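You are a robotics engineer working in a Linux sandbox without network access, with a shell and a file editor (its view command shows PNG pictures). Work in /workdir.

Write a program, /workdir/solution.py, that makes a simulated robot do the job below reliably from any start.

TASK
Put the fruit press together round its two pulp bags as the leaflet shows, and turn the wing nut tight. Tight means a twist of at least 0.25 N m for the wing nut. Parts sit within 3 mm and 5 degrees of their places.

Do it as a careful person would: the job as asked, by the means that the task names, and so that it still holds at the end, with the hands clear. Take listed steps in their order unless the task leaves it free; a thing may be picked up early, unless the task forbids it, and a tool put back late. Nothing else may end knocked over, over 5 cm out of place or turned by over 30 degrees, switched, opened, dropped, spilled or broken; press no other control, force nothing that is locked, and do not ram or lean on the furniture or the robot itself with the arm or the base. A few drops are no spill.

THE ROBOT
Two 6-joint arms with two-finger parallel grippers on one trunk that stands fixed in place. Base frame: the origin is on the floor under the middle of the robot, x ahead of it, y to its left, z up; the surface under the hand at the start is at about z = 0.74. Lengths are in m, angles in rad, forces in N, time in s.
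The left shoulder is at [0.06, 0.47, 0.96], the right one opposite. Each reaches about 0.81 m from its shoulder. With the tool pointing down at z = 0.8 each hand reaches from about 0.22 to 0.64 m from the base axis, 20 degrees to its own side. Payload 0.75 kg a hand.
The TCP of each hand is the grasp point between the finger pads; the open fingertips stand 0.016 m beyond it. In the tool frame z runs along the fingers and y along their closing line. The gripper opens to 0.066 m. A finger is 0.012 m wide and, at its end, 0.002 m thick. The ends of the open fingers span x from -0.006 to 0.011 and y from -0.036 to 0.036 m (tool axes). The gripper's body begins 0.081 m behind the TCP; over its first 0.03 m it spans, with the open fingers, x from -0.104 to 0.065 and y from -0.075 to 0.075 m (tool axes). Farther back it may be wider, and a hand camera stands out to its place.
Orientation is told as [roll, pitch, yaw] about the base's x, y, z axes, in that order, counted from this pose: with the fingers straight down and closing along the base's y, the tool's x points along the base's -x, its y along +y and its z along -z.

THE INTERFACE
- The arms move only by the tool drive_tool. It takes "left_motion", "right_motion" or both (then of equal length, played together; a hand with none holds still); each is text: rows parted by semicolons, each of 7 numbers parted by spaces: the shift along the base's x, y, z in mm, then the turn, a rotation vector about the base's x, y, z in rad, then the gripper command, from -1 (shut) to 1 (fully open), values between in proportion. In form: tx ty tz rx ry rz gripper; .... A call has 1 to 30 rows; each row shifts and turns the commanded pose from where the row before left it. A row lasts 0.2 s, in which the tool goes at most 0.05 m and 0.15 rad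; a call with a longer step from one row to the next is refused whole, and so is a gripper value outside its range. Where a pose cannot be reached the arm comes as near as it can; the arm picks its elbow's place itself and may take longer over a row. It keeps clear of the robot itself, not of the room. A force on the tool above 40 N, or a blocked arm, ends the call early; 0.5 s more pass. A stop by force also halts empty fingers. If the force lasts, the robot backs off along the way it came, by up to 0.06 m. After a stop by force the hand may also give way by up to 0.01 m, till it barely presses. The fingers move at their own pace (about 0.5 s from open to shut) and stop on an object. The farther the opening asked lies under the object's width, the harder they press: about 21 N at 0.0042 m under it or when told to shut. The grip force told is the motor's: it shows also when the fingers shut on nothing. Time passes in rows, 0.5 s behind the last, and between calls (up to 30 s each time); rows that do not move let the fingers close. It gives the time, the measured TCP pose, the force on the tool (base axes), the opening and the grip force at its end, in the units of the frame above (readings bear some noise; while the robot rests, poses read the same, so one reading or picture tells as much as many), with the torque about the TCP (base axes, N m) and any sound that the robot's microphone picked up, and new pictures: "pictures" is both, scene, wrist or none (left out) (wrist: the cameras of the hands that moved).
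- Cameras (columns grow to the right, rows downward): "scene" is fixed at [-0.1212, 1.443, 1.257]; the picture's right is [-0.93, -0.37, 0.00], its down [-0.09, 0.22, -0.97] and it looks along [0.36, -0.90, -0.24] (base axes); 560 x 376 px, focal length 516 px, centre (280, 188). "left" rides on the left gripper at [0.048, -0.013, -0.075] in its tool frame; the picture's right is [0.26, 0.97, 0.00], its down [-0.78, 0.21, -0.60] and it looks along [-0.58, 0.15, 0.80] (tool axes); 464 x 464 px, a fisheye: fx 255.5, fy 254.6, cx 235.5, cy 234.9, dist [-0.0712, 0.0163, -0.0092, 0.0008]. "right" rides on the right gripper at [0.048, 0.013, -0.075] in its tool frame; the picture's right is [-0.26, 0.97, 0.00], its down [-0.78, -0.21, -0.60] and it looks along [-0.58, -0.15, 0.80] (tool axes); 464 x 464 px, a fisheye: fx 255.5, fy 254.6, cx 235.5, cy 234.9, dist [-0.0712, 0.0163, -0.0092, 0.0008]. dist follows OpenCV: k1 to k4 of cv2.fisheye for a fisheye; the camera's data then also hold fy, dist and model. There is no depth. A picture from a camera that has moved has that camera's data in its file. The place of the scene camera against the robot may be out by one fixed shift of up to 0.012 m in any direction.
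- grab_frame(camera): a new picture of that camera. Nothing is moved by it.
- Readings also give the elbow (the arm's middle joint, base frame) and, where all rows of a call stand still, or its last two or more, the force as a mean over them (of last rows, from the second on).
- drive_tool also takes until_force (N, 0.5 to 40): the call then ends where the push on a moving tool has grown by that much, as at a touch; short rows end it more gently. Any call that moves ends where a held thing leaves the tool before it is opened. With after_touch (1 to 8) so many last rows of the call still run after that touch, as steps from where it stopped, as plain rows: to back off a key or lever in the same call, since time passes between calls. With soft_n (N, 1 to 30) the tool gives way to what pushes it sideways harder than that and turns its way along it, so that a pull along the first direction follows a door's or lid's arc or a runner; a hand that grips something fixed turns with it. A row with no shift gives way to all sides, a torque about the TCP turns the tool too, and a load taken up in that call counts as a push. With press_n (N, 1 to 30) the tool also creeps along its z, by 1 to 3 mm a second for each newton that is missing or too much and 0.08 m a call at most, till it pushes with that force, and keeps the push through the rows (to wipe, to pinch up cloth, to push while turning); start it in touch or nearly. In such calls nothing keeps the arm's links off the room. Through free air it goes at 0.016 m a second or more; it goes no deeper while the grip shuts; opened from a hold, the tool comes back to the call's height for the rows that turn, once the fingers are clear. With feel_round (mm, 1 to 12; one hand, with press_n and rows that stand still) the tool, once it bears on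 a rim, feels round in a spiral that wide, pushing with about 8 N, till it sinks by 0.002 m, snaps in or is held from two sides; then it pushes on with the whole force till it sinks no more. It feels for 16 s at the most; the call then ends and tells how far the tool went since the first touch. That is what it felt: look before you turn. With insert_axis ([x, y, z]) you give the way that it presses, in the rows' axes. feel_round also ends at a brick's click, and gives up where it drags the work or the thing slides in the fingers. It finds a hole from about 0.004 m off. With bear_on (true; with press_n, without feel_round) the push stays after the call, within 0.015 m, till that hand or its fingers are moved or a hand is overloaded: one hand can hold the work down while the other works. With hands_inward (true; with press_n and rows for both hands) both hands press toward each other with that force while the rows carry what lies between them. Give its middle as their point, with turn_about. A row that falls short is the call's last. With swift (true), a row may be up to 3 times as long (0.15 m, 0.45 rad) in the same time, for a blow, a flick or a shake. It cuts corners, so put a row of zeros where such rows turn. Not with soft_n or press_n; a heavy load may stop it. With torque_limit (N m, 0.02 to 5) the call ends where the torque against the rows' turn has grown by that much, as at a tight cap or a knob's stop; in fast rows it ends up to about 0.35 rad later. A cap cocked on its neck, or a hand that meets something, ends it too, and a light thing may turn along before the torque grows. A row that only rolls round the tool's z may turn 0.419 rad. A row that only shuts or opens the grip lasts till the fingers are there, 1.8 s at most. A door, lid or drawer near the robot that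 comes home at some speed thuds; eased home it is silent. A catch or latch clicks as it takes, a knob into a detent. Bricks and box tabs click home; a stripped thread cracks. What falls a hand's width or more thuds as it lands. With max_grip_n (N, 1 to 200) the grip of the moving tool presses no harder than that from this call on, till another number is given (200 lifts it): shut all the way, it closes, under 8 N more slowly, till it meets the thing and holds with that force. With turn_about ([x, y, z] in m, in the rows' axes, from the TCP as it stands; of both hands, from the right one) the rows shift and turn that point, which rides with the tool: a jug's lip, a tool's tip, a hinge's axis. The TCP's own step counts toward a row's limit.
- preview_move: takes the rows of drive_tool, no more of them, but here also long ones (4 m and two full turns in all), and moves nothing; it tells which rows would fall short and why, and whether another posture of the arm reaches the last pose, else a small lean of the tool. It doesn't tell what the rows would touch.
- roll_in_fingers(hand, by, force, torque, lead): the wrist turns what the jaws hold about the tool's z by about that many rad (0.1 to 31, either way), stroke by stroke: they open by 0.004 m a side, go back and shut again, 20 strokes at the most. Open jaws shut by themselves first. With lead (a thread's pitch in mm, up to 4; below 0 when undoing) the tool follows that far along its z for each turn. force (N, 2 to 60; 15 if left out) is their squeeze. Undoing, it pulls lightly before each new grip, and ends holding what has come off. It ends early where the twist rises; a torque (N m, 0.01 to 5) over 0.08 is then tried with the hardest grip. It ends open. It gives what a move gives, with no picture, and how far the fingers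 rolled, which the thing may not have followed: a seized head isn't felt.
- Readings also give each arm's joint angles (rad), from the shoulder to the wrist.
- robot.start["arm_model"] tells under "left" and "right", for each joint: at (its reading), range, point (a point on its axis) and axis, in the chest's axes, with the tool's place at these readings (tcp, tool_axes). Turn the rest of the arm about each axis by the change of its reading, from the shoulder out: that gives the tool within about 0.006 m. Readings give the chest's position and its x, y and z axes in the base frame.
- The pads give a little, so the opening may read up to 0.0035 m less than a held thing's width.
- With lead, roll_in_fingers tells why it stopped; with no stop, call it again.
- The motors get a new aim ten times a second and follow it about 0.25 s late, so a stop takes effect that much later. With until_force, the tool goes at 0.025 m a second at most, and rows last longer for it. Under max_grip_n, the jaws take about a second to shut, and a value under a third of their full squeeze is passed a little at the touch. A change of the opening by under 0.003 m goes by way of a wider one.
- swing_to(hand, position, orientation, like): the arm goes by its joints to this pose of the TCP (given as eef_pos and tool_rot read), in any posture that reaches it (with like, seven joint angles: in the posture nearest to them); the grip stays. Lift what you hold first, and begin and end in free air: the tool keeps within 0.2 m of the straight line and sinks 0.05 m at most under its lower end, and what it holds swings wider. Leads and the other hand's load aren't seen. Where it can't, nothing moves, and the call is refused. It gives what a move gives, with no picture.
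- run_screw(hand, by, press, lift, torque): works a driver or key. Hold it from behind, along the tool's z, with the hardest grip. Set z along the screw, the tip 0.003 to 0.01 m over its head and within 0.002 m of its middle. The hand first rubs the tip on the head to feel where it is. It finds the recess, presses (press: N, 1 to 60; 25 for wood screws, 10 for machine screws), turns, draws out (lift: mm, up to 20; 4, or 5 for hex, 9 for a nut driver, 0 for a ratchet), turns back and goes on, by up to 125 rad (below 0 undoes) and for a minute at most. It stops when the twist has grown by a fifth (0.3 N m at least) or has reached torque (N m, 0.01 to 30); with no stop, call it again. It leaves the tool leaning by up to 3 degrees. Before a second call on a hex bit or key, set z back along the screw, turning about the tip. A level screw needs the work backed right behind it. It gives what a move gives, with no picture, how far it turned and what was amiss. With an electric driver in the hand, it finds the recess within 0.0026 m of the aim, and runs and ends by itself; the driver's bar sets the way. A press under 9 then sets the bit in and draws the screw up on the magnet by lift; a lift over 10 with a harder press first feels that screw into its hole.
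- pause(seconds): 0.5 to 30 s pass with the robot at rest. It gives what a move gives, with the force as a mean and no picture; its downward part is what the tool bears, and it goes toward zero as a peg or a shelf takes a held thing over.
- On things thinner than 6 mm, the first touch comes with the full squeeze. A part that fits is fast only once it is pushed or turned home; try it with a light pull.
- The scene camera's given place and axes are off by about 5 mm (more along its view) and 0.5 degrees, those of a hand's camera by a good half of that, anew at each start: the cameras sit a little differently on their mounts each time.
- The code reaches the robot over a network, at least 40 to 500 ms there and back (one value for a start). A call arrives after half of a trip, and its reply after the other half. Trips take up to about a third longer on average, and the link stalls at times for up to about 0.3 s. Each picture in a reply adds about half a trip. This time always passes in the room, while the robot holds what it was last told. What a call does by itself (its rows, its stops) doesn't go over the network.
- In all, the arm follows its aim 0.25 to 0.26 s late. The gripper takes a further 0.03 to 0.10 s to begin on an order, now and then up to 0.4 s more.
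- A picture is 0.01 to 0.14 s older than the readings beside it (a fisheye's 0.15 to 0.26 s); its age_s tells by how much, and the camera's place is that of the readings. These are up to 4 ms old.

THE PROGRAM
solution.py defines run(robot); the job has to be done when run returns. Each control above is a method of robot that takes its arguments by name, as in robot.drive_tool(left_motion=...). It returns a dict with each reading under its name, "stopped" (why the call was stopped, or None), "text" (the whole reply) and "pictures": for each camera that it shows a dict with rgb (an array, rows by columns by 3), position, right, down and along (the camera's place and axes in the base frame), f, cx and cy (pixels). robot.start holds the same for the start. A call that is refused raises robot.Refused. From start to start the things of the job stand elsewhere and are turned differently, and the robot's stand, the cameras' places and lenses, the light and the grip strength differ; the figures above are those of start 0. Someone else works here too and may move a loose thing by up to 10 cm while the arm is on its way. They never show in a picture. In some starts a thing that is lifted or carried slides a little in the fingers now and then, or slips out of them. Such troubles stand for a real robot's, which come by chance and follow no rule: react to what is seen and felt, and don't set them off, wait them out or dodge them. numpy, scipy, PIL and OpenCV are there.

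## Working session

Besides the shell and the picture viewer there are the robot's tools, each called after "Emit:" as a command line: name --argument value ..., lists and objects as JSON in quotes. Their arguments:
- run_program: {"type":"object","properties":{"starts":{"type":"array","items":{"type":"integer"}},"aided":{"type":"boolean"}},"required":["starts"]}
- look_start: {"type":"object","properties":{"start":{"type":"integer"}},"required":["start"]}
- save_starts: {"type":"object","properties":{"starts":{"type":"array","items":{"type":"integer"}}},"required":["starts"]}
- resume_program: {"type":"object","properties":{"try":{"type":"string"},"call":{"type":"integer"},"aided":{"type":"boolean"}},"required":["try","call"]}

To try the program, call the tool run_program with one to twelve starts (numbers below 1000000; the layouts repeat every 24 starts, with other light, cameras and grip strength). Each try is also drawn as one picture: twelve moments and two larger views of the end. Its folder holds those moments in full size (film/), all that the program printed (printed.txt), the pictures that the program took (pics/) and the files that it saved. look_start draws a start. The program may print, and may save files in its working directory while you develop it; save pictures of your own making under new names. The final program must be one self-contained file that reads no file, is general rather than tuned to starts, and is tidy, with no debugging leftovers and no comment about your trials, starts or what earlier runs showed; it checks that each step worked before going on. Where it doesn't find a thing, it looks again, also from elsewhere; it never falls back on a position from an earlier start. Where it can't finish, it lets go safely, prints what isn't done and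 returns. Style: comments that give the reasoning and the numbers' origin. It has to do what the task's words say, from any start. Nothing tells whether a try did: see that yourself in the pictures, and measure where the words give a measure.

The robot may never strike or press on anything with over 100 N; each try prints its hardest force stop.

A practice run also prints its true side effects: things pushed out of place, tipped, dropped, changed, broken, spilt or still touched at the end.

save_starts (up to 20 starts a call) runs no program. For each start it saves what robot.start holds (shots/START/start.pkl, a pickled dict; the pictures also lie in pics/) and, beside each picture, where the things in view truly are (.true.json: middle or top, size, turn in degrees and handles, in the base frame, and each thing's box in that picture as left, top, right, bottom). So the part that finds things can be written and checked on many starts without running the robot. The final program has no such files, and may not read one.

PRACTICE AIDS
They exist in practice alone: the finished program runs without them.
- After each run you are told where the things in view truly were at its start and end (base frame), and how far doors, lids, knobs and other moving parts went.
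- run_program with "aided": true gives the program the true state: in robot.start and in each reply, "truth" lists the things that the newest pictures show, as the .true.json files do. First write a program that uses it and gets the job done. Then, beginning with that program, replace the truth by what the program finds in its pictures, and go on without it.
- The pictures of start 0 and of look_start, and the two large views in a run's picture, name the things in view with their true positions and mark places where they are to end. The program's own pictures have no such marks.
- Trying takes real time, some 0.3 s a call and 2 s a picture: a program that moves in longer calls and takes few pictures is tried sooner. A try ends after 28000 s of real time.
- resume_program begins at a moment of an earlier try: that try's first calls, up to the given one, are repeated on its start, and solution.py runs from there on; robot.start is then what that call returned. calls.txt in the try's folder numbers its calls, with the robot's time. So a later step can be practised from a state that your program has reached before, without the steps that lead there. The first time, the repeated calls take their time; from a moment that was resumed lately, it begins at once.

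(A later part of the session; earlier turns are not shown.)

```bash
cd /workdir; cat src/00_head.py src/10_geometry.py src/20_arm.py src/25_hand.py
```

```text
"""Puts the fruit press together as its leaflet shows and turns the wing nut tight."""
import contextlib
import copy
import functools
import itertools
import math
from typing import NamedTuple

import cv2
import numpy as np
from numpy.linalg import norm
from scipy import ndimage
from scipy.linalg import block_diag
from scipy.optimize import linear_sum_assignment
from scipy.sparse.csgraph import dijkstra
from scipy.spatial.transform import Rotation


class Trouble(Exception):
    """A step did not work out; whoever catches this looks again and tries anew."""


class NoWay(Trouble):
    """The arms cannot do what was planned; nothing has been moved for it."""


class Lost(Trouble):
    """A thing is not where it was thought to be; it will be looked for round its last pose."""

    def __init__(self, thing, how="is not where it was"):
        super().__init__("the %s %s" % (thing.shape.name, how))
        thing.lost = True


# ---------------------------------------------------------------- geometry
# Poses are 4 x 4 matrices. Most helpers also take whole stacks of them.
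DEG = np.pi / 180
UP = np.array([0.0, 0.0, 1.0])
RANDOM = np.random.default_rng(0)


def rot(w):
    return Rotation.from_rotvec(w).as_matrix()


def rotvec(R):
    return Rotation.from_matrix(R).as_rotvec()


def about(axis, angle):
    angle = np.asarray(angle, float)
    i, j = (axis + 1) % 3, (axis + 2) % 3
    R = np.zeros(angle.shape + (3, 3))
    R[..., axis, axis] = 1
    R[..., i, i] = R[..., j, j] = np.cos(angle)
    R[..., j, i] = np.sin(angle)
    R[..., i, j] = -R[..., j, i]
    return R


def rx(angle):
    return about(0, angle)


def ry(angle):
    return about(1, angle)


def rz(angle):
    return about(2, angle)


def pose(p=(0, 0, 0), R=np.eye(3)):
    p = np.asarray(p, float)
    T = np.zeros(np.broadcast_shapes(p.shape[:-1], R.shape[:-2]) + (4, 4))
    T[..., :3, :3], T[..., :3, 3], T[..., 3, 3] = R, p, 1
    return T


def inv(T):
    R = T[..., :3, :3].swapaxes(-1, -2)
    return pose(-(R @ T[..., :3, 3:])[..., 0], R)


def apply(T, points):
    """Points (n x 3, or a single one) carried by each of the poses T."""
    points = np.asarray(points, float)
    if points.ndim == 1:
        return T[..., :3, :3] @ points + T[..., :3, 3]
    return points @ T[..., :3, :3].swapaxes(-1, -2) + T[..., None, :3, 3]


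def shifted(T, d):
    return pose(T[..., :3, 3] + d, T[..., :3, :3])


def nudged(T, x):
    """T shifted by x[:3] and turned by x[3:] about its own origin, both in the outer axes."""
    return pose(T[..., :3, 3] + x[..., :3], rot(x[..., 3:]) @ T[..., :3, :3])


def gap(A, B):
    """The nudge that takes B to A."""
    turn = A[..., :3, :3] @ B[..., :3, :3].swapaxes(-1, -2)
    return np.concatenate([A[..., :3, 3] - B[..., :3, 3], rotvec(turn)], -1)


def unit(v):
    v = np.asarray(v, float)
    return v / (norm(v, axis=-1, keepdims=True) + 1e-12)


def wrap(angle, period=2 * np.pi):
    return (angle + period / 2) % period - period / 2


def heading(angle):
    return rz(angle)[..., 0]


def yaw_of(T):
    return np.arctan2(T[..., 1, 0] - T[..., 0, 1], T[..., 0, 0] + T[..., 1, 1])


def tilt_of(T):
    return np.arccos(np.clip(T[..., 2, 2], -1, 1))


def grid(*axes):
    """Every combination of the given values, one a row."""
    return np.stack(np.meshgrid(*axes, indexing="ij"), -1).reshape(-1, len(axes))


def spread(*sigmas):
    return np.diag(np.square(np.hstack(sigmas)))


def carried(doubt, frame, point):
    """The doubt (covariance) of a nudge about a frame's origin and along its axes, told about the
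    point and along the outer axes."""
    R = frame[:3, :3]
    J = block_diag(R, R)
    J[:3, 3:] = np.cross(R.T, point - frame[:3, 3]).T
    return J @ doubt @ J.T


# ---------------------------------------------------------------- arms
# Link lengths and joint ranges as robot.start["arm_model"] tells them. The joints are waist,
# shoulder, elbow, forearm roll, wrist pitch and hand roll. The ranges are cut short of a
# stretched elbow and a straight wrist, where drive_tool cannot follow.
UPPER_ARM, ELBOW_OFFSET, FOREARM, HAND = 0.3, 0.05955, 0.3, 0.1998
LOWEST = np.array([-1.9, -1.2, 0.42, -2.2, 0.25, -2.9])
HIGHEST = np.array([1.9, 1.17, 2.75, 2.2, 2.1, 2.9])
DOWN = np.diag([-1.0, 1.0, -1.0])  # the tool's axes at roll = pitch = yaw = 0
FLANGE = ry(np.pi / 2)  # the tool's axes in those of the last link
FULL_OPENING = 0.066


class Arm:
    """One arm. Its methods take true joint angles: the readings plus the calibrated offsets."""

    def __init__(self, robot, side):
        self.robot, self.side = robot, side
        self.sign = 1 if side == "left" else -1
        self.shoulder = np.array([0.06, 0.47 * self.sign, 0.96])
        self.offset = np.zeros(6)
        self.take(robot.start)
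        self.aim = self.plan = None  # the commanded joint angles, and where the last move was meant to end
        self.lose_aim()
        self.grip = FULL_OPENING
        picture = robot.start["pictures"][side]
        axes = np.array([picture["right"], picture["down"], picture["along"]]).T
        self.mount = inv(self.fk(self.read)) @ pose(picture["position"], rot(rotvec(axes)))  # the fisheye's
        self.mount_doubt = None
        self.table_tint = None  # how the table looks in that camera
        self.parked = False
        self.load = None  # the thing that the hand holds, and its pose in the tool's axes
        self.load_width = 0.0

    def links(self, q):
        """The tool's pose, a point on each joint's axis, and the axes."""
        q = np.moveaxis(q, -1, 0)
        waist = rz(q[0])
        upper = waist @ ry(q[1])
        fore = upper @ ry(q[2] - np.pi / 2)
        rolled = fore @ rx(q[3])
        hand = rolled @ ry(q[4]) @ rx(q[5])
        elbow = self.shoulder + upper @ [ELBOW_OFFSET, 0, UPPER_ARM]
        wrist = elbow + FOREARM * fore[..., 0]
        base = self.shoulder + 0 * elbow
        axes = [waist[..., 2], waist[..., 1], waist[..., 1], fore[..., 0], rolled[..., 1], hand[..., 0]]
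        return (pose(wrist + HAND * hand[..., 0], hand @ FLANGE),
                np.stack([base, base, elbow, wrist, wrist, wrist], -2), np.stack(axes, -2))

    def fk(self, q):
        return self.links(q)[0]

    def ik(self, T):
        """Joint angles with the elbow up; NaN where the pose is out of reach."""
        x, y, z = np.moveaxis(T[..., :3, 3] - HAND * T[..., :3, 2] - self.shoulder, -1, 0)
        upper, kink = math.hypot(UPPER_ARM, ELBOW_OFFSET), math.atan2(ELBOW_OFFSET, UPPER_ARM)
        far = np.sqrt(x * x + y * y + z * z)
        with np.errstate(invalid="ignore"):
            rise = np.arccos((upper ** 2 + far ** 2 - FOREARM ** 2) / (2 * upper * far))
            elbow = np.arccos((far ** 2 - upper ** 2 - FOREARM ** 2) / (2 * upper * FOREARM)) + kink
        waist, shoulder = np.arctan2(y, x), np.arctan2(np.hypot(x, y), z) - rise - kink
        M = (rz(waist) @ ry(shoulder + elbow - np.pi / 2)).swapaxes(-1, -2) @ T[..., :3, :3] @ FLANGE.T
        return np.stack([waist, shoulder, elbow, np.arctan2(M[..., 1, 0], -M[..., 2, 0]),
                         np.arccos(np.clip(M[..., 0, 0], -1, 1)),
                         np.arctan2(M[..., 0, 1], M[..., 0, 2])], -1)

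    @staticmethod
    def slack(q):
        """How far the nearest joint is from the end of its range; below 0 if out of reach."""
        return np.nan_to_num(np.minimum(q - LOWEST, HIGHEST - q).min(-1), nan=-1.0)

    @property
    def q(self):
        return self.read + self.offset

    @property
    def tool(self):
        return self.fk(self.q)

    def take(self, reply):
        """Notes a reply's readings. The pose is read more finely than the joint angles are."""
        turn = Rotation.from_euler("xyz", reply[self.side + "_tool_rot"]).as_matrix()
        self.read = self.ik(pose(reply[self.side + "_eef_pos"], turn @ DOWN))
        self.opening = reply[self.side + "_opening"]
        self.reply = reply

    def friction(self, q):
        """A joint rests within sag +- play of its aim and moves only at the edge of that band.
        Both grow with the arm's reach at the shoulder (measured as reading minus command)."""
        reach = norm((self.fk(q)[:3, 3] - self.shoulder)[:2])
        return (np.array([0, 0.003 + 0.036 * reach, 0.009, 0, 0.002, 0]),
                np.array([0.0035, 0.006 + 0.011 * reach, 0.0075, 0.001, 0.002, 0.001]))

    def sync(self):
        """Rows only add to the command, so swing_to sets it to a known pose, in free air."""
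        aim = np.clip(self.read - self.friction(self.read)[0], LOWEST - 0.1, HIGHEST + 0.03)
        T = self.fk(aim)
        with contextlib.suppress(self.robot.Refused):  # then the guess has to do for one more move
            self.take(self.robot.swing_to(
                hand=self.side, position=T[:3, 3].tolist(), like=list(self.reply[self.side + "_joint angles"]),
                orientation=Rotation.from_matrix(T[:3, :3] @ DOWN).as_euler("xyz").tolist()))
            self.aim, self.aim_is_guess, self.plan = aim, False, self.q

    def drive(self, aims, pace=1.0, rest=0, **options):
        """Takes the command through the aims, straight in the joints; pace 1 is the top speed."""
        steps = []
        for aim in aims:
            for count in itertools.count(1):
                T = self.fk(np.linspace(self.aim, aim, count + 1))
                rows = gap(T[1:], T[:-1])
                if (norm(rows[:, :3], axis=1).max() < 0.048 * pace
                        and norm(rows[:, 3:], axis=1).max() < 0.145 * pace
                        and np.abs(aim - self.aim).max() < 0.2 * count):
                    break
            steps.append(rows)
            self.aim = aim
        steps = np.vstack(steps + [np.zeros((rest, 6))]) * [1000, 1000, 1000, 1, 1, 1]
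        jaws = 2 * self.grip / FULL_OPENING - 1
        rows = [" ".join("%.6f" % v for v in (*step, jaws)) for step in steps]
        for first in range(0, len(rows), 30):
            motion = {self.side + "_motion": ";".join(rows[first:first + 30])}
            try:
                self.take(self.robot.drive_tool(**motion, **options))
            except self.robot.Refused as refusal:
                self.lose_aim()
                raise Trouble("the %s arm refused a move (%s)" % (self.side, refusal)) from refusal
            stopped = self.reply["stopped"] or "out of reach" in self.reply["text"] and "out of reach"
            if stopped:
                self.lose_aim()
                note("stopped", stopped, self.opening)  #dev
            if self.load and self.opening < 0.6 * self.load_width:
                (thing, held), self.load = self.load, None
                thing.T = self.tool @ held
                raise Lost(thing, "slipped out of the fingers")
            if stopped and "feel_round" not in options:  # feeling is meant to end in a stop
                raise Trouble("the %s arm stopped (%s)" % (self.side, stopped))

    def move(self, path, pace=1.0, rest=0, **options):
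        """Follows the joint angles in path; each joint that has to move is led by its play."""
        aims = []
        for q in path:
            sag, play = self.friction(q)
            step = q - self.plan
            aims.append(q - self.offset - sag + np.sign(step) * (np.abs(step) > 0.001) * play)
            self.plan = q
        self.drive(aims, pace, rest, **options)

    def slide(self, shift, pace=0.4, rest=1):
        """Shifts the tool along a line, as far as the arm reaches."""
        shares = np.linspace(0, 1, 2 + int(norm(shift) / 0.015))[1:]
        path = self.ik(shifted(self.fk(self.plan), np.outer(shares, shift)))
        self.move(path[np.cumprod(self.slack(path) > -0.05) > 0], pace, rest)

    def sink(self, height, goal):
        """Lowers the tool till height() reads the goal; tells whether it got there. Friction may leave
        it some millimetres short, but then it follows a further push, which it does not if it is blocked."""
        self.slide((goal - height()) * UP, 0.25)
        for _ in range(3):
            before = height()
            if before < goal + 0.0025:
                break
            self.slide(-min(before - goal, 0.004) * UP, 0.25)
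            note("push", (before - goal) * 1e3, (height() - goal) * 1e3, self.reply[self.side + "_force"])  #dev
            if height() > before - 0.0012:
                break
        return height() < goal + 0.003

    def relax(self):
        """Takes the strain off the joints, which friction then holds where they are."""
        self.plan = self.q
        self.drive([self.read - self.friction(self.read)[0]], rest=1)

    def feel(self, force=4):
        """Lets the robot feel for the way in below, and follow it down till the load sinks no more."""
        self.drive([], rest=1, press_n=force, feel_round=5, insert_axis=[0, 0, -1])
        self.lose_aim()

    def lose_aim(self):
        self.aim, self.aim_is_guess, self.plan = self.read - self.friction(self.read)[0], True, self.q

    def miss(self, goal, point):
        """How far a point that rides with the tool, and the tool's axes, are from their goal."""
        return gap(goal @ pose(point), self.tool @ pose(point))

    def settle(self, goal, point, tolerance=0.0012):
        """Trims the tool onto the goal by its readings. The wrist does most of it, having the least
        play. Each trim leaves some of the miss, because every move ends about 0.8 mm off by chance."""
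        for gain in (0.85, 0.6, 0.5, 0.5):
            miss = self.miss(goal, point)
            note("miss", miss * 1e3)  #dev
            if norm(miss[:2]) < tolerance and abs(miss[2]) < 0.0025 and norm(miss[3:]) < 0.02:
                break
            tool, centres, axes = self.links(self.q)
            J = np.hstack([np.cross(axes, apply(tool, point) - centres), axes]).T
            freedom = spread(0.002, 0.003, 0.003, 0.008, 0.008, 0.008)
            leeway = spread(0.0003, 0.0003, 0.0005, 0.01, 0.01, 0.004)
            self.move([self.plan + gain * freedom @ J.T @ np.linalg.solve(J @ freedom @ J.T + leeway, miss)], rest=1)

    def approach(self, goal, point, tolerance=0.0012):
        """A short, straight move through free air, which ends trimmed."""
        start = self.fk(self.plan)
        way = gap(goal, self.tool)
        count = 1 + int(max(norm(way[:3]) / 0.015, norm(way[3:]) / 0.1))
        path = self.ik(nudged(start, np.outer(np.arange(1, count + 1) / count, way)))
        if np.isnan(path).any():
            raise NoWay("the %s arm cannot reach that far" % self.side)
        self.move(path, 0.4, rest=1)
        self.settle(goal, point, tolerance)

    def roll(self, angle):
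        """Rolls the hand clockwise, and tells the twist that its motor then bears."""
        self.move([self.plan + [0, 0, 0, 0, 0, angle]], rest=2)
        return -np.dot(self.reply[self.side + "_wrist_torque"], self.tool[:3, 2])

    def set_grip(self, opening, **options):
        self.grip = min(opening, FULL_OPENING)
        self.drive([], rest=1, **options)


# ---------------------------------------------------------------- the hand
# Cuts through a finger, measured in pictures (m, tool axes): z, the finger's extent along x, and
# its inner and outer face along y, counted from the inside of its tip.
FINGER = np.array([[0.016, -0.002, 0.009, 0.000, 0.003],
                   [0.000, -0.007, 0.012, 0.001, 0.009],
                   [-0.036, -0.022, 0.021, 0.004, 0.025],
                   [-0.048, -0.027, 0.031, 0.005, 0.027],
                   [-0.081, -0.023, 0.025, 0.005, 0.031]])
PAD = np.array([0.003, 0, 0.008])  # the middle of where the fingers bear on what they hold


def finger_cut(z):
    return [np.interp(-z, -FINGER[:, 0], column) for column in FINGER.T[1:]]


def hand_balls():
    """Balls that fill the shut hand: their middles, how these move with the opening, their radii."""
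    balls = []
    for z in (0.0143, 0.009, 0.002, -0.007, -0.018, -0.032, -0.048, -0.066):
        back, front, inner, outer = finger_cut(z)
        radius = (outer - inner) / 2
        balls += [(x, side * (inner + radius), z, side / 2, radius)
                  for x in np.linspace(back + 0.8 * radius, front - 0.8 * radius, 3) for side in (1, -1)]
    balls += [(x, y, -0.093, 0, 0.018) for x in (-0.015, 0.015) for y in np.linspace(-0.064, 0.064, 7)]  # the rail
    for y in (-0.011, 0.011):  # the fisheye, and the second camera on its bracket
        balls += [(0.049, y, -0.086, 0, 0.02), (-0.095, y, -0.118, 0, 0.026), (-0.058, y, -0.128, 0, 0.024)]
    balls = np.array(balls + [(0, 0, z, 0, 0.045) for z in (-0.13, -0.17)])
    return balls[:, :3], np.outer(balls[:, 3], [0, 1, 0]), balls[:, 4]


BALLS, BALL_TRAVEL, BALL_RADII = hand_balls()


def arm_balls(arm, q, opening):
    """Balls that fill the hand and the forearm, for each of the postures q."""
    tool, centres, _ = arm.links(q)
    hand = apply(tool, BALLS + np.multiply.outer(opening, BALL_TRAVEL))
    forearm = np.linspace(centres[..., 3, :], centres[..., 2, :], 6, axis=-2)
    return np.concatenate([hand, forearm], -2), np.r_[BALL_RADII, [0.05] * 6]


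def leaning(bearing, lean, roll=0.0):
    """The tool's axes with the fingers leaning from straight down toward the bearing.
    Unrolled, they close level, and the fisheye is on their lower side if the lean is positive."""
    return rz(bearing) @ ry(-np.asarray(lean)) @ DOWN @ rz(roll)
```

```bash
cd /workdir; cat src/60_eyes.py src/50_room.py
```

```text
# ---------------------------------------------------------------- looking
PARTS = {STAVE: 8, BAG: 2, PLATE: 1, SCREEN: 1, HOOP: 1, NUT: 1, WASHER: 1}  # the tall ones hide the others
CLEAR_RAY = np.array([0, -math.sin(0.3), math.cos(0.3)])  # in the fisheye's axes, just past the fingertips


class Eyes:
    """Takes pictures from well chosen places, and keeps what is known of the room true to them."""

    def __init__(self, robot, room):
        self.robot, self.room = robot, room
        self.calibration = self.pan = None

    def look(self, arm):
        if arm.load:
            thing, held = arm.load
            thing.T = arm.tool @ held
        return View(arm, self.robot.grab_frame(camera=arm.side)["pictures"][arm.side])

    def vantages(self, arm, point, distances):
        """Free postures in which the fisheye looks at the point, and the fisheye's places."""
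        bearing = math.atan2(*(point - arm.shoulder)[1::-1])
        *angles, distance = grid(bearing + np.radians([-70, -35, 0, 35, 70]), np.radians([-15, 0, 15, 30, 45, 60]),
                                 np.radians([-90, -45, 0, 45, 90]), distances).T
        R = leaning(*angles) @ arm.mount[:3, :3]
        eyes = point - distance[:, None] * (R @ CLEAR_RAY)
        q = arm.ik(pose(eyes, R) @ inv(arm.mount))
        usable = arm.slack(q) > 0.12
        if usable.any():
            usable[usable] = self.room.clearance(arm, q[usable], FULL_OPENING) > 0.025
        return q[usable], eyes[usable]

    def look_at(self, point, unlike=(), arms=None, nearest=0.2):
        """Looks at the point from near by and steeply, and from another side than the given views did."""
        choices = []
        for arm in arms or [arm for arm in self.room.arms if not arm.load]:
            q, eyes = self.vantages(arm, point, nearest + np.array([0, 0.05, 0.1, 0.17, 0.25]))
            if not len(q):
                continue
            rays = unit(eyes - point)
            hidden = self.room.distance(point + rays[:, None] * np.linspace(0.06, 0.2, 15)[:, None], ground=False) < 0
            cost = (4 * norm(eyes - point, axis=1) - rays[:, 2] + 0.6 * hidden.any(1)
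                    + 0.3 * norm((q - arm.q) * SWEEP, axis=1))
            for view in unlike:
                off = view.camera[:3, 3] - point
                if norm(off) < nearest + 0.2 and view.shows(view.project(point)):
                    cost += 0.8 * np.exp(-(norm(rays - unit(off), axis=1) / 0.35) ** 2)
            choices += [(cost[i], arm, q[i]) for i in np.argsort(cost)[:4]]
        for _, arm, q in sorted(choices, key=lambda choice: choice[0]):
            with contextlib.suppress(NoWay):
                self.room.go(arm, q)
                if arm.grip < FULL_OPENING:
                    arm.set_grip(FULL_OPENING)
                return [self.look(arm)]
        return []

    def survey(self, earlier=()):
        """Looks the table over, each hand its own half."""
        views = []
        for arm in self.room.arms:
            for x, y in ((0.3, 0.52), (0.5, 0.5), (0.68, 0.45), (0.66, 0.27), (0.48, 0.29), (0.3, 0.3),
                         (0.3, 0.08), (0.46, 0.06), (0.62, 0.06)):
                views += self.look_at(np.array([x, arm.sign * y, BOARD]), earlier, [arm], nearest=0.3)
        return views

    def sight_pan(self, view):
        """Where the pan is as this view has it, which is what counts for the hand that took it."""
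        expected, doubt = self.calibration.pan, self.calibration.expected_doubt(view)
        starts, unsure = [expected], doubt[0, 0] + doubt[1, 1] > 0.004 ** 2
        if unsure:
            ring, prior = heading(np.arange(24) * np.pi / 12), np.linalg.inv(doubt)

            def worth(T):
                inside, outside = (agreement(RED, apply(T, radius * ring + 0.055 * UP), [view])
                                   for radius in (0.097, 0.12))
                off = gap(T, expected)
                return inside - outside - 0.01 * ((off @ prior) * off).sum(1)

            guesses = nudged(expected, RANDOM.multivariate_normal(np.zeros(6), doubt, 2000))
            T = evolve(guesses, worth, doubt / 4, np.zeros(3))
            turns = np.radians([-18, -9, 0, 9, 18]) if doubt[5, 5] > 0.15 ** 2 else np.radians([-4, 0, 4])
            starts = T @ pose(R=rz(turns + wrap(yaw_of(expected) - yaw_of(T))))
        # Seen from above, the plate hides much of the pan. But it has little play on the spindle.
        plates = [thing for thing in self.room.things if thing.seat and thing.shape is PLATE]
        shape = PAN.with_part(PLATE, plates[0].in_pan[2, 3]) if plates else PAN
        sights = sights_of(self.room, self.pan.middle, [view], [self.pan, *plates])
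        fit = max((Fit(shape, expected, doubt, sights, start=start) for start in starts), key=lambda fit: fit.score)
        note("pan", fit.score, fit.count, gap(fit.T, expected) * 1e3)  #dev
        if fit.count < (90 if unsure else 20):
            return None if unsure else expected
        if fit.score < 0.55:
            return None
        seen = inv(view.camera) @ fit.T
        self.calibration.add(view, fit)
        self.follow_pan()
        return view.camera @ seen

    def follow_pan(self):
        self.pan.T = self.calibration.pan
        for thing in self.room.things:
            if thing.seat:
                thing.T = self.pan.T @ thing.in_pan

    def pan_roughly(self, views):
        """Where a ring of red of the pan's size lies, with none round it."""
        points = np.c_[self.room.cells(), np.full(np.prod(MAP_SIZE), TABLE + 0.05)]
        red = np.maximum(agreement(RED, points[:, None], views), 0).reshape(MAP_SIZE)
        radius = CELL * np.hypot(*np.mgrid[-30:31, -30:31])
        ring, outside = np.abs(radius - 0.09) < 0.015, np.abs(radius - 0.135) < 0.015
        match = cv2.filter2D(red, -1, ring / ring.sum() - 0.5 * outside / outside.sum(), borderType=cv2.BORDER_CONSTANT)
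        return points[match.argmax()] - 0.05 * UP if match.max() > 0.2 else None

    def find_spout(self, views, trust=0.0):
        """The sockets repeat every eighth of a turn; only the spout tells which way the pan faces.
        trust speaks for the way that it was thought to face."""
        turned = self.calibration.pan @ pose(R=rz(np.arange(8) * np.pi / 4))
        self.calibration.pan = turned[np.argmax(agreement(RED, apply(turned, SPOUT), views) + trust * np.eye(8)[0])]
        self.calibration.pan_may_have_moved(0, 0)
        self.follow_pan()

    def calibrate(self, views):
        """Each hand looks at the pan from those postures that tell the most about its errors."""
        point = self.pan_roughly(views)
        if point is None:
            raise Trouble("the pan is not to be seen")
        self.calibration = calibration = Calibration(self.room.arms, pose(point))
        self.pan = Thing(PAN, calibration.pan)
        self.room.things = [self.pan]
        for arm in self.room.arms[::-1]:
            q, eyes = self.vantages(arm, point + 0.05 * UP, (0.27, 0.32, 0.37, 0.42))
            slopes = np.array([calibration.slopes(arm, posture - arm.offset, point) for posture in q])
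            noise = calibration.NOISE * (norm(eyes - point, axis=1)[:, None, None] / 0.28) ** 3
            tried, good = np.zeros(len(q)), 0
            for _ in range(10):
                gain = (np.linalg.slogdet(slopes @ calibration.doubt @ slopes.swapaxes(1, 2) + noise)[1]
                        - np.linalg.slogdet(noise)[1])
                best = np.argmax(gain - 3 * tried)
                tried += np.exp(-(norm(q - q[best], axis=1) / 0.5) ** 2)
                self.room.go(arm, q[best])
                views.append(self.look(arm))
                good += self.sight_pan(views[-1]) is not None
                if good == 6:
                    break
            else:
                raise Trouble("the %s hand's camera could not make out the pan" % arm.side)
        self.find_spout(views[-12:])

    def refind_pan(self):
        """After the pan has been moved."""
        views, point = [], self.pan.T[:3, 3]
        for _ in range(3):
            for _ in range(2):
                views += self.look_at(point + 0.05 * UP, views, nearest=0.3)
            seen = self.pan_roughly(views)
            if seen is not None:
                point = np.r_[seen[:2], self.pan.T[2, 3]]
                self.calibration.pan = pose(point, self.pan.T[:3, :3])
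                self.calibration.pan_may_have_moved(0.02, 0.3)
                if sum(self.sight_pan(view) is not None for view in views) >= 2:
                    self.pan.lost = False
                    return self.find_spout(views, trust=0.7)
        raise Trouble("the pan is not to be seen")

    def take_stock(self, views):
        """Finds the loose parts, and looks again from elsewhere at what is doubtful or missing."""
        room = self.room
        for attempt in range(5):
            room.things = [thing for thing in room.things if thing.quality > SURE or thing.seat or thing is self.pan]
            missing = []
            for shape, count in PARTS.items():
                count -= sum(thing.shape is shape for thing in room.things)
                fits = search(room, shape, views, WORK_AREA, count) if count else []
                room.things += [Thing(shape, fit.T, fit.quality) for fit in fits]
                missing += [shape] * (count - len(fits))
            loose = [thing for thing in room.things if not thing.seat and thing is not self.pan]
            for thing in loose:  # now that it is known what hides what
                fit = fitted(room, thing.shape, thing.T, unexplained(room, views, [thing]), [thing])
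                thing.T, thing.quality = fit.T, fit.quality
            note("stock", [(t.shape.name[-5:], t.quality) for t in loose if t.quality < 0.6], [s.name for s in missing])  #dev
            spots = [thing.middle for thing in sorted(loose, key=lambda thing: thing.quality)
                     if thing.quality < (0.45 if attempt == 0 else 0.35)][:4]
            if not missing and (not spots or attempt > 1):
                room.unknown_top = 0
                return
            room.unknown_top = BOARD + 0.11  # a stave in the rack
            staves = [thing.middle for thing in loose if thing.shape is STAVE]
            if STAVE in missing and staves:
                spots += [np.mean(staves, 0) + (0.03, y, 0) for y in (-0.1, 0, 0.1)]
            if missing and (attempt > 0 or not spots):
                views += self.survey(views)
            for spot in spots:
                views += self.look_at(spot, views)
        raise Trouble("not to be found: " + ", ".join(shape.name for shape in missing))

    def start_over(self):
        """Looks the whole table over afresh."""
        views = self.survey()
        if self.calibration is None:
            for arm in self.room.arms:
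                arm.table_tint = table_tint([view for view in views if view.arm is arm])
            self.calibrate(views)
            chart_ground(self.room, views)
        for thing in self.room.things:
            thing.quality = 0.0
        self.take_stock(views)

    def refind(self, thing):
        """Looks for a loose thing round where it was last, and then everywhere."""
        views, middle = [], thing.middle * [1, 1, 0] + BOARD * UP
        top, self.room.unknown_top = self.room.unknown_top, BOARD + 2 * thing.shape.middle[2]
        try:
            for reach in (0.16, 0.3):
                for _ in range(3):
                    views += self.look_at(middle, views, nearest=reach + 0.1)
                area = np.clip([middle[:2] - reach, middle[:2] + reach], *WORK_AREA)
                fits = search(self.room, thing.shape, views, area, without=[thing])
                if fits and fits[0].quality > 0.35:
                    thing.T, thing.quality, thing.lost = fits[0].T, fits[0].quality, False
                    note("refound", thing.shape.name, thing.quality, thing.middle - middle, tilt_of(thing.T))  #dev
                    return
        finally:
            self.room.unknown_top = top
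        self.start_over()

    def in_hand(self, view, play=1.0):
        """Measures how the load lies in the fingers. They leave it free along their faces, where it
        may have slid; a part that is held far from its middle also prises them apart a little."""
        thing, held = view.arm.load
        tool, shape, sights = view.arm.tool, thing.shape, [Sight(view, view.camera, Solids())]
        pad, sag = tool @ pose(PAD), 0.006 + 0.5 * abs(apply(held, shape.middle)[1])

        def fit_from(T, R, sink, shift, turn):
            T = shifted(pad @ pose(R=R) @ inv(pad) @ T, -sink * UP)
            doubt = carried(spread(shift, 0.0003, shift, sag, turn, 0.006), pad, T[:3, 3])
            return Fit(shape, T, doubt, sights, np.geomspace(6, 0.8, 6))

        def evidence(fit):
            return (fit.score - 0.5) * fit.count

        still = max((fit_from(tool @ held, rx(droop), 0, 0.0005 * play, 0.012 * play)
                     for droop in ((0,) if sag < 0.02 else (-0.1, -0.05, 0, 0.05, 0.1))), key=evidence)
        slid = max((fit_from(still.T, ry(turn), sink, 0.002, 0.06)
                    for sink, turn in grid((0, 0.005, 0.01), np.linspace(-0.45, 0.45, 7))), key=evidence)
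        best = slid if evidence(slid) > evidence(still) + 0.09 * still.count else still  # mostly it has not slid
        note("held", "SLID" * (best is slid), still.score, slid.score, best.count, gap(inv(tool) @ best.T, held) * 1e3)  #dev
        shot("held", view, [(shape, best.T)])  #dev
        if best.score > 0.45:
            view.arm.load, thing.T = (thing, inv(tool) @ best.T), best.T

    def press_views(self, arm, views, count):
        """Adds views of the press, each set right by the pan as it shows it."""
        for _ in range(count):
            for view in self.look_at(apply(self.pan.T, 0.1 * UP), views, [arm]) if views else [self.look(arm)]:
                pan = self.sight_pan(view)
                if pan is not None:
                    view.pan = inv(view.camera) @ pan
                    views.append(view)
        for view in views:
            view.trim = view.trim @ inv(view.camera) @ self.pan.T @ inv(view.pan)
        return views

    def inspect(self, arm):
        views = self.press_views(arm, [], 3)
        log_press(self, views)  #dev
# ---------------------------------------------------------------- the room, and ways through it
TABLE, BOARD, LEAFLET_TOP = 0.74, 0.75, 0.96  # the heights of the table, the boards on it, the leaflet
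CELL, MAP_CORNER, MAP_SIZE = 0.005, np.array([0.1, -0.9]), (170, 360)


class Thing:
    def __init__(self, shape, T, quality=0.0):
        self.shape, self.T = shape, T
        self.quality = quality  # how well the pictures bore that pose out
        self.seat = None  # its place in the press, once it is there
        self.lost = False
        self.mishaps = np.zeros((2, len(shape.grips)))  # for each arm and grip

    @property
    def middle(self):
        return apply(self.T, self.shape.middle)


class Room:
    """What is known to stand where, and what the arms can do among it."""

    def __init__(self, arms):
        self.arms, self.things = arms, []
        self.unknown_top = LEAFLET_TOP  # how high things that have not been found yet may stand
        self.height = self.lowest = np.full(MAP_SIZE, TABLE)  # the ground's height: at most, at least
        self.table, self.board = np.ones(MAP_SIZE, bool), np.zeros(MAP_SIZE, bool)
        self.fixtures = block((-0.2, -0.65, 0), (0.18, 0.65, 0.835))  # the robot's own bench
        for arm in arms:
            self.fixtures += tube(0, 0.09, 0, 1.0).at(pose(arm.shoulder * [1, 1, 0]))

    @staticmethod
    def cells():
        return MAP_CORNER + CELL * grid(*map(np.arange, MAP_SIZE))

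    @staticmethod
    def lookup(chart, points):
        index = np.clip(np.rint((points[..., :2] - MAP_CORNER) / CELL).astype(int), 0, np.array(MAP_SIZE) - 1)
        return chart[index[..., 0], index[..., 1]]

    def distance(self, points, without=(), ground=True):
        """From each point to the nearest obstacle. The ground counts as 2 mm lower than it is,
        since it does no harm if the fingertips brush it."""
        flat = points.reshape(-1, 3)
        gaps = self.fixtures.distance(flat)
        if ground:
            gaps = np.minimum(gaps, flat[:, 2] - np.maximum(self.lookup(self.height, flat), self.unknown_top) + 0.002)
        for thing in self.things:
            if thing not in without:
                near = norm(flat - thing.middle, axis=1) < thing.shape.reach + 0.08
                if near.any():
                    gaps[near] = np.minimum(gaps[near], thing.shape.bulk.distance(apply(inv(thing.T), flat[near])))
        return gaps.reshape(points.shape[:-1])

    def clearance(self, arm, q, opening, without=(), load=None):
        """The room that is left round the arm, and its load, in each of the postures q."""
        balls, radii = arm_balls(arm, q, opening)
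        if load:
            thing, held = load
            balls = np.concatenate([balls, apply(arm.fk(q) @ held, thing.shape.skin)], -2)
            radii, without = np.r_[radii, np.zeros(len(thing.shape.skin))], (*without, thing)
        return (self.distance(balls, without) - radii).min(-1)

    def go(self, arm, q):
        """Takes the arm there through free air. One arm works at a time; the other waits aside."""
        for other in self.arms:
            if other is not arm and not other.parked:
                self.park(other)
        self.travel(arm, q)

    def park(self, arm):
        bearing = arm.sign * (-10 if arm.load else 60) * DEG  # a load stays over the table
        self.travel(arm, arm.ik(pose(arm.shoulder + (0.37 if arm.load else 0.3) * heading(bearing) + 0.14 * UP, leaning(bearing, 0))))
        arm.parked = True

    def travel(self, arm, goal):
        """The tool trails its command, so it stops at each corner, and takes short legs slowly."""
        if arm.aim_is_guess:
            arm.sync()
        way, arm.parked = self.route(arm, goal), False
        for number, q in enumerate(way, 1):
            pace = np.clip(3 * norm((q - arm.plan) * SWEEP), 0.3, 0.6 if arm.load else 0.9)
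            arm.move([q], pace, rest=2 * (number == len(way)))

    def route(self, arm, goal):
        """Postures that lead to the goal, each straight in the joints. Ways round obstacles are sought
        among postures raised or shifted from the two ends, and a leg is checked only when wanted."""
        ends, opening = np.array([arm.plan, goal]), max(arm.opening, arm.grip)
        tools = arm.fk(ends)
        room = np.minimum(self.clearance(arm, ends, opening, load=arm.load) - 0.001, 0.008)

        def roomy(q):  # more room is needed far from the ends, though not right above them
            off = arm.fk(q)[:, None, :3, 3] - tools[:, :3, 3]
            away = norm(off[..., :2], axis=-1) + np.maximum(0, off[..., 2] - 0.13) + np.maximum(0, -off[..., 2])
            return self.clearance(arm, q, opening, load=arm.load) >= np.minimum((room + 0.12 * away).min(1), 0.025)

        def free(a, b):
            q = np.linspace(a, b, 4 + int(norm((a - b) * SWEEP) / 0.01))
            return roomy(q[2::5]).all() and roomy(q).all()

        if free(*ends):
            return ends[1:]
        raised = np.array([[0, -up, up * fold, 0, up * (1 - fold) * level, 0] for up, fold, level in
                           grid((0.1, 0.25, 0.45, 0.7), (0, 0.5, 1), (0, 1))])
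        aside = np.vstack([far * heading(np.arange(8) * np.pi / 4) + up * UP for far, up in ((0.05, 0.01), (0.06, 0.06))]
                          + [np.outer((0.03, 0.06, 0.09, 0.115, 0.16), UP)])
        nodes = np.vstack([*(ends[:, None] + raised), *arm.ik(shifted(tools[:, None], aside))])
        nodes = nodes[arm.slack(nodes) > 0]
        nodes = np.vstack([ends, nodes[roomy(nodes)]]) if len(nodes) else ends
        length, checked = norm((nodes[:, None] - nodes) * SWEEP, axis=-1) + 0.05, set()
        length[0, 1] = length[1, 0] = 0  # which means no leg
        detour = np.zeros(len(nodes))
        for _ in range(600):
            before = dijkstra(length + (length > 0) * detour, indices=1, return_predecessors=True)[1]
            if before[0] < 0:
                break
            way = [0]
            while way[-1] != 1:
                way.append(before[way[-1]])
            for i, j in sorted({*zip(way, way[1:])} - checked, key=min):
                if not free(nodes[i], nodes[j]):
                    length[i, j] = length[j, i] = 0
                    detour[[i, j]] += 0.01 * (np.array([i, j]) > 1)  # a posture that often fails is tried later
                    break
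                checked.add((i, j))
            else:
                return nodes[way[1:]]
        raise NoWay("no free way for the %s arm" % arm.side)

    def holds(self, arm, thing, T, rise, grips=None, release=False, tight=False):
        """What it costs to hold the thing at T, coming down on it from rise above, with each of its
        grips (columns) in each of its like attitudes (rows). Infinite where that cannot be done.
        Once the thing is in the hand, a tight fit will do: that is what the plan's margins were for."""
        frames, widths, openings, costs = map(np.array, zip(*grips or thing.shape.grips))
        openings = widths + LET_GO if release else openings
        tools = T @ thing.shape.alike[:, None] @ frames
        q = arm.ik(tools)
        slack = np.minimum(arm.slack(q), arm.slack(arm.ik(shifted(tools, rise * UP))))
        reached = (slack > (-0.02 if tight else 0.03)) & (tools[..., 2, 2] < -0.27)
        room = np.full(slack.shape, -1.0)
        if reached.any():
            room[reached] = self.clearance(arm, q[reached], np.broadcast_to(openings, slack.shape)[reached], [thing])
        cost = costs + 3 * np.maximum(0, 0.3 - slack) + 150 * np.maximum(0, 0.005 - room)
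        return np.where(room > (-0.0025 if tight else 0.001), cost, np.inf)


LET_GO = 0.005  # how much wider than a part the fingers must open to be rid of it
SWEEP = np.array([0.6, 0.6, 0.45, 0.2, 0.3, 0.13])  # how far (m) each joint moves the hand, a radian
```

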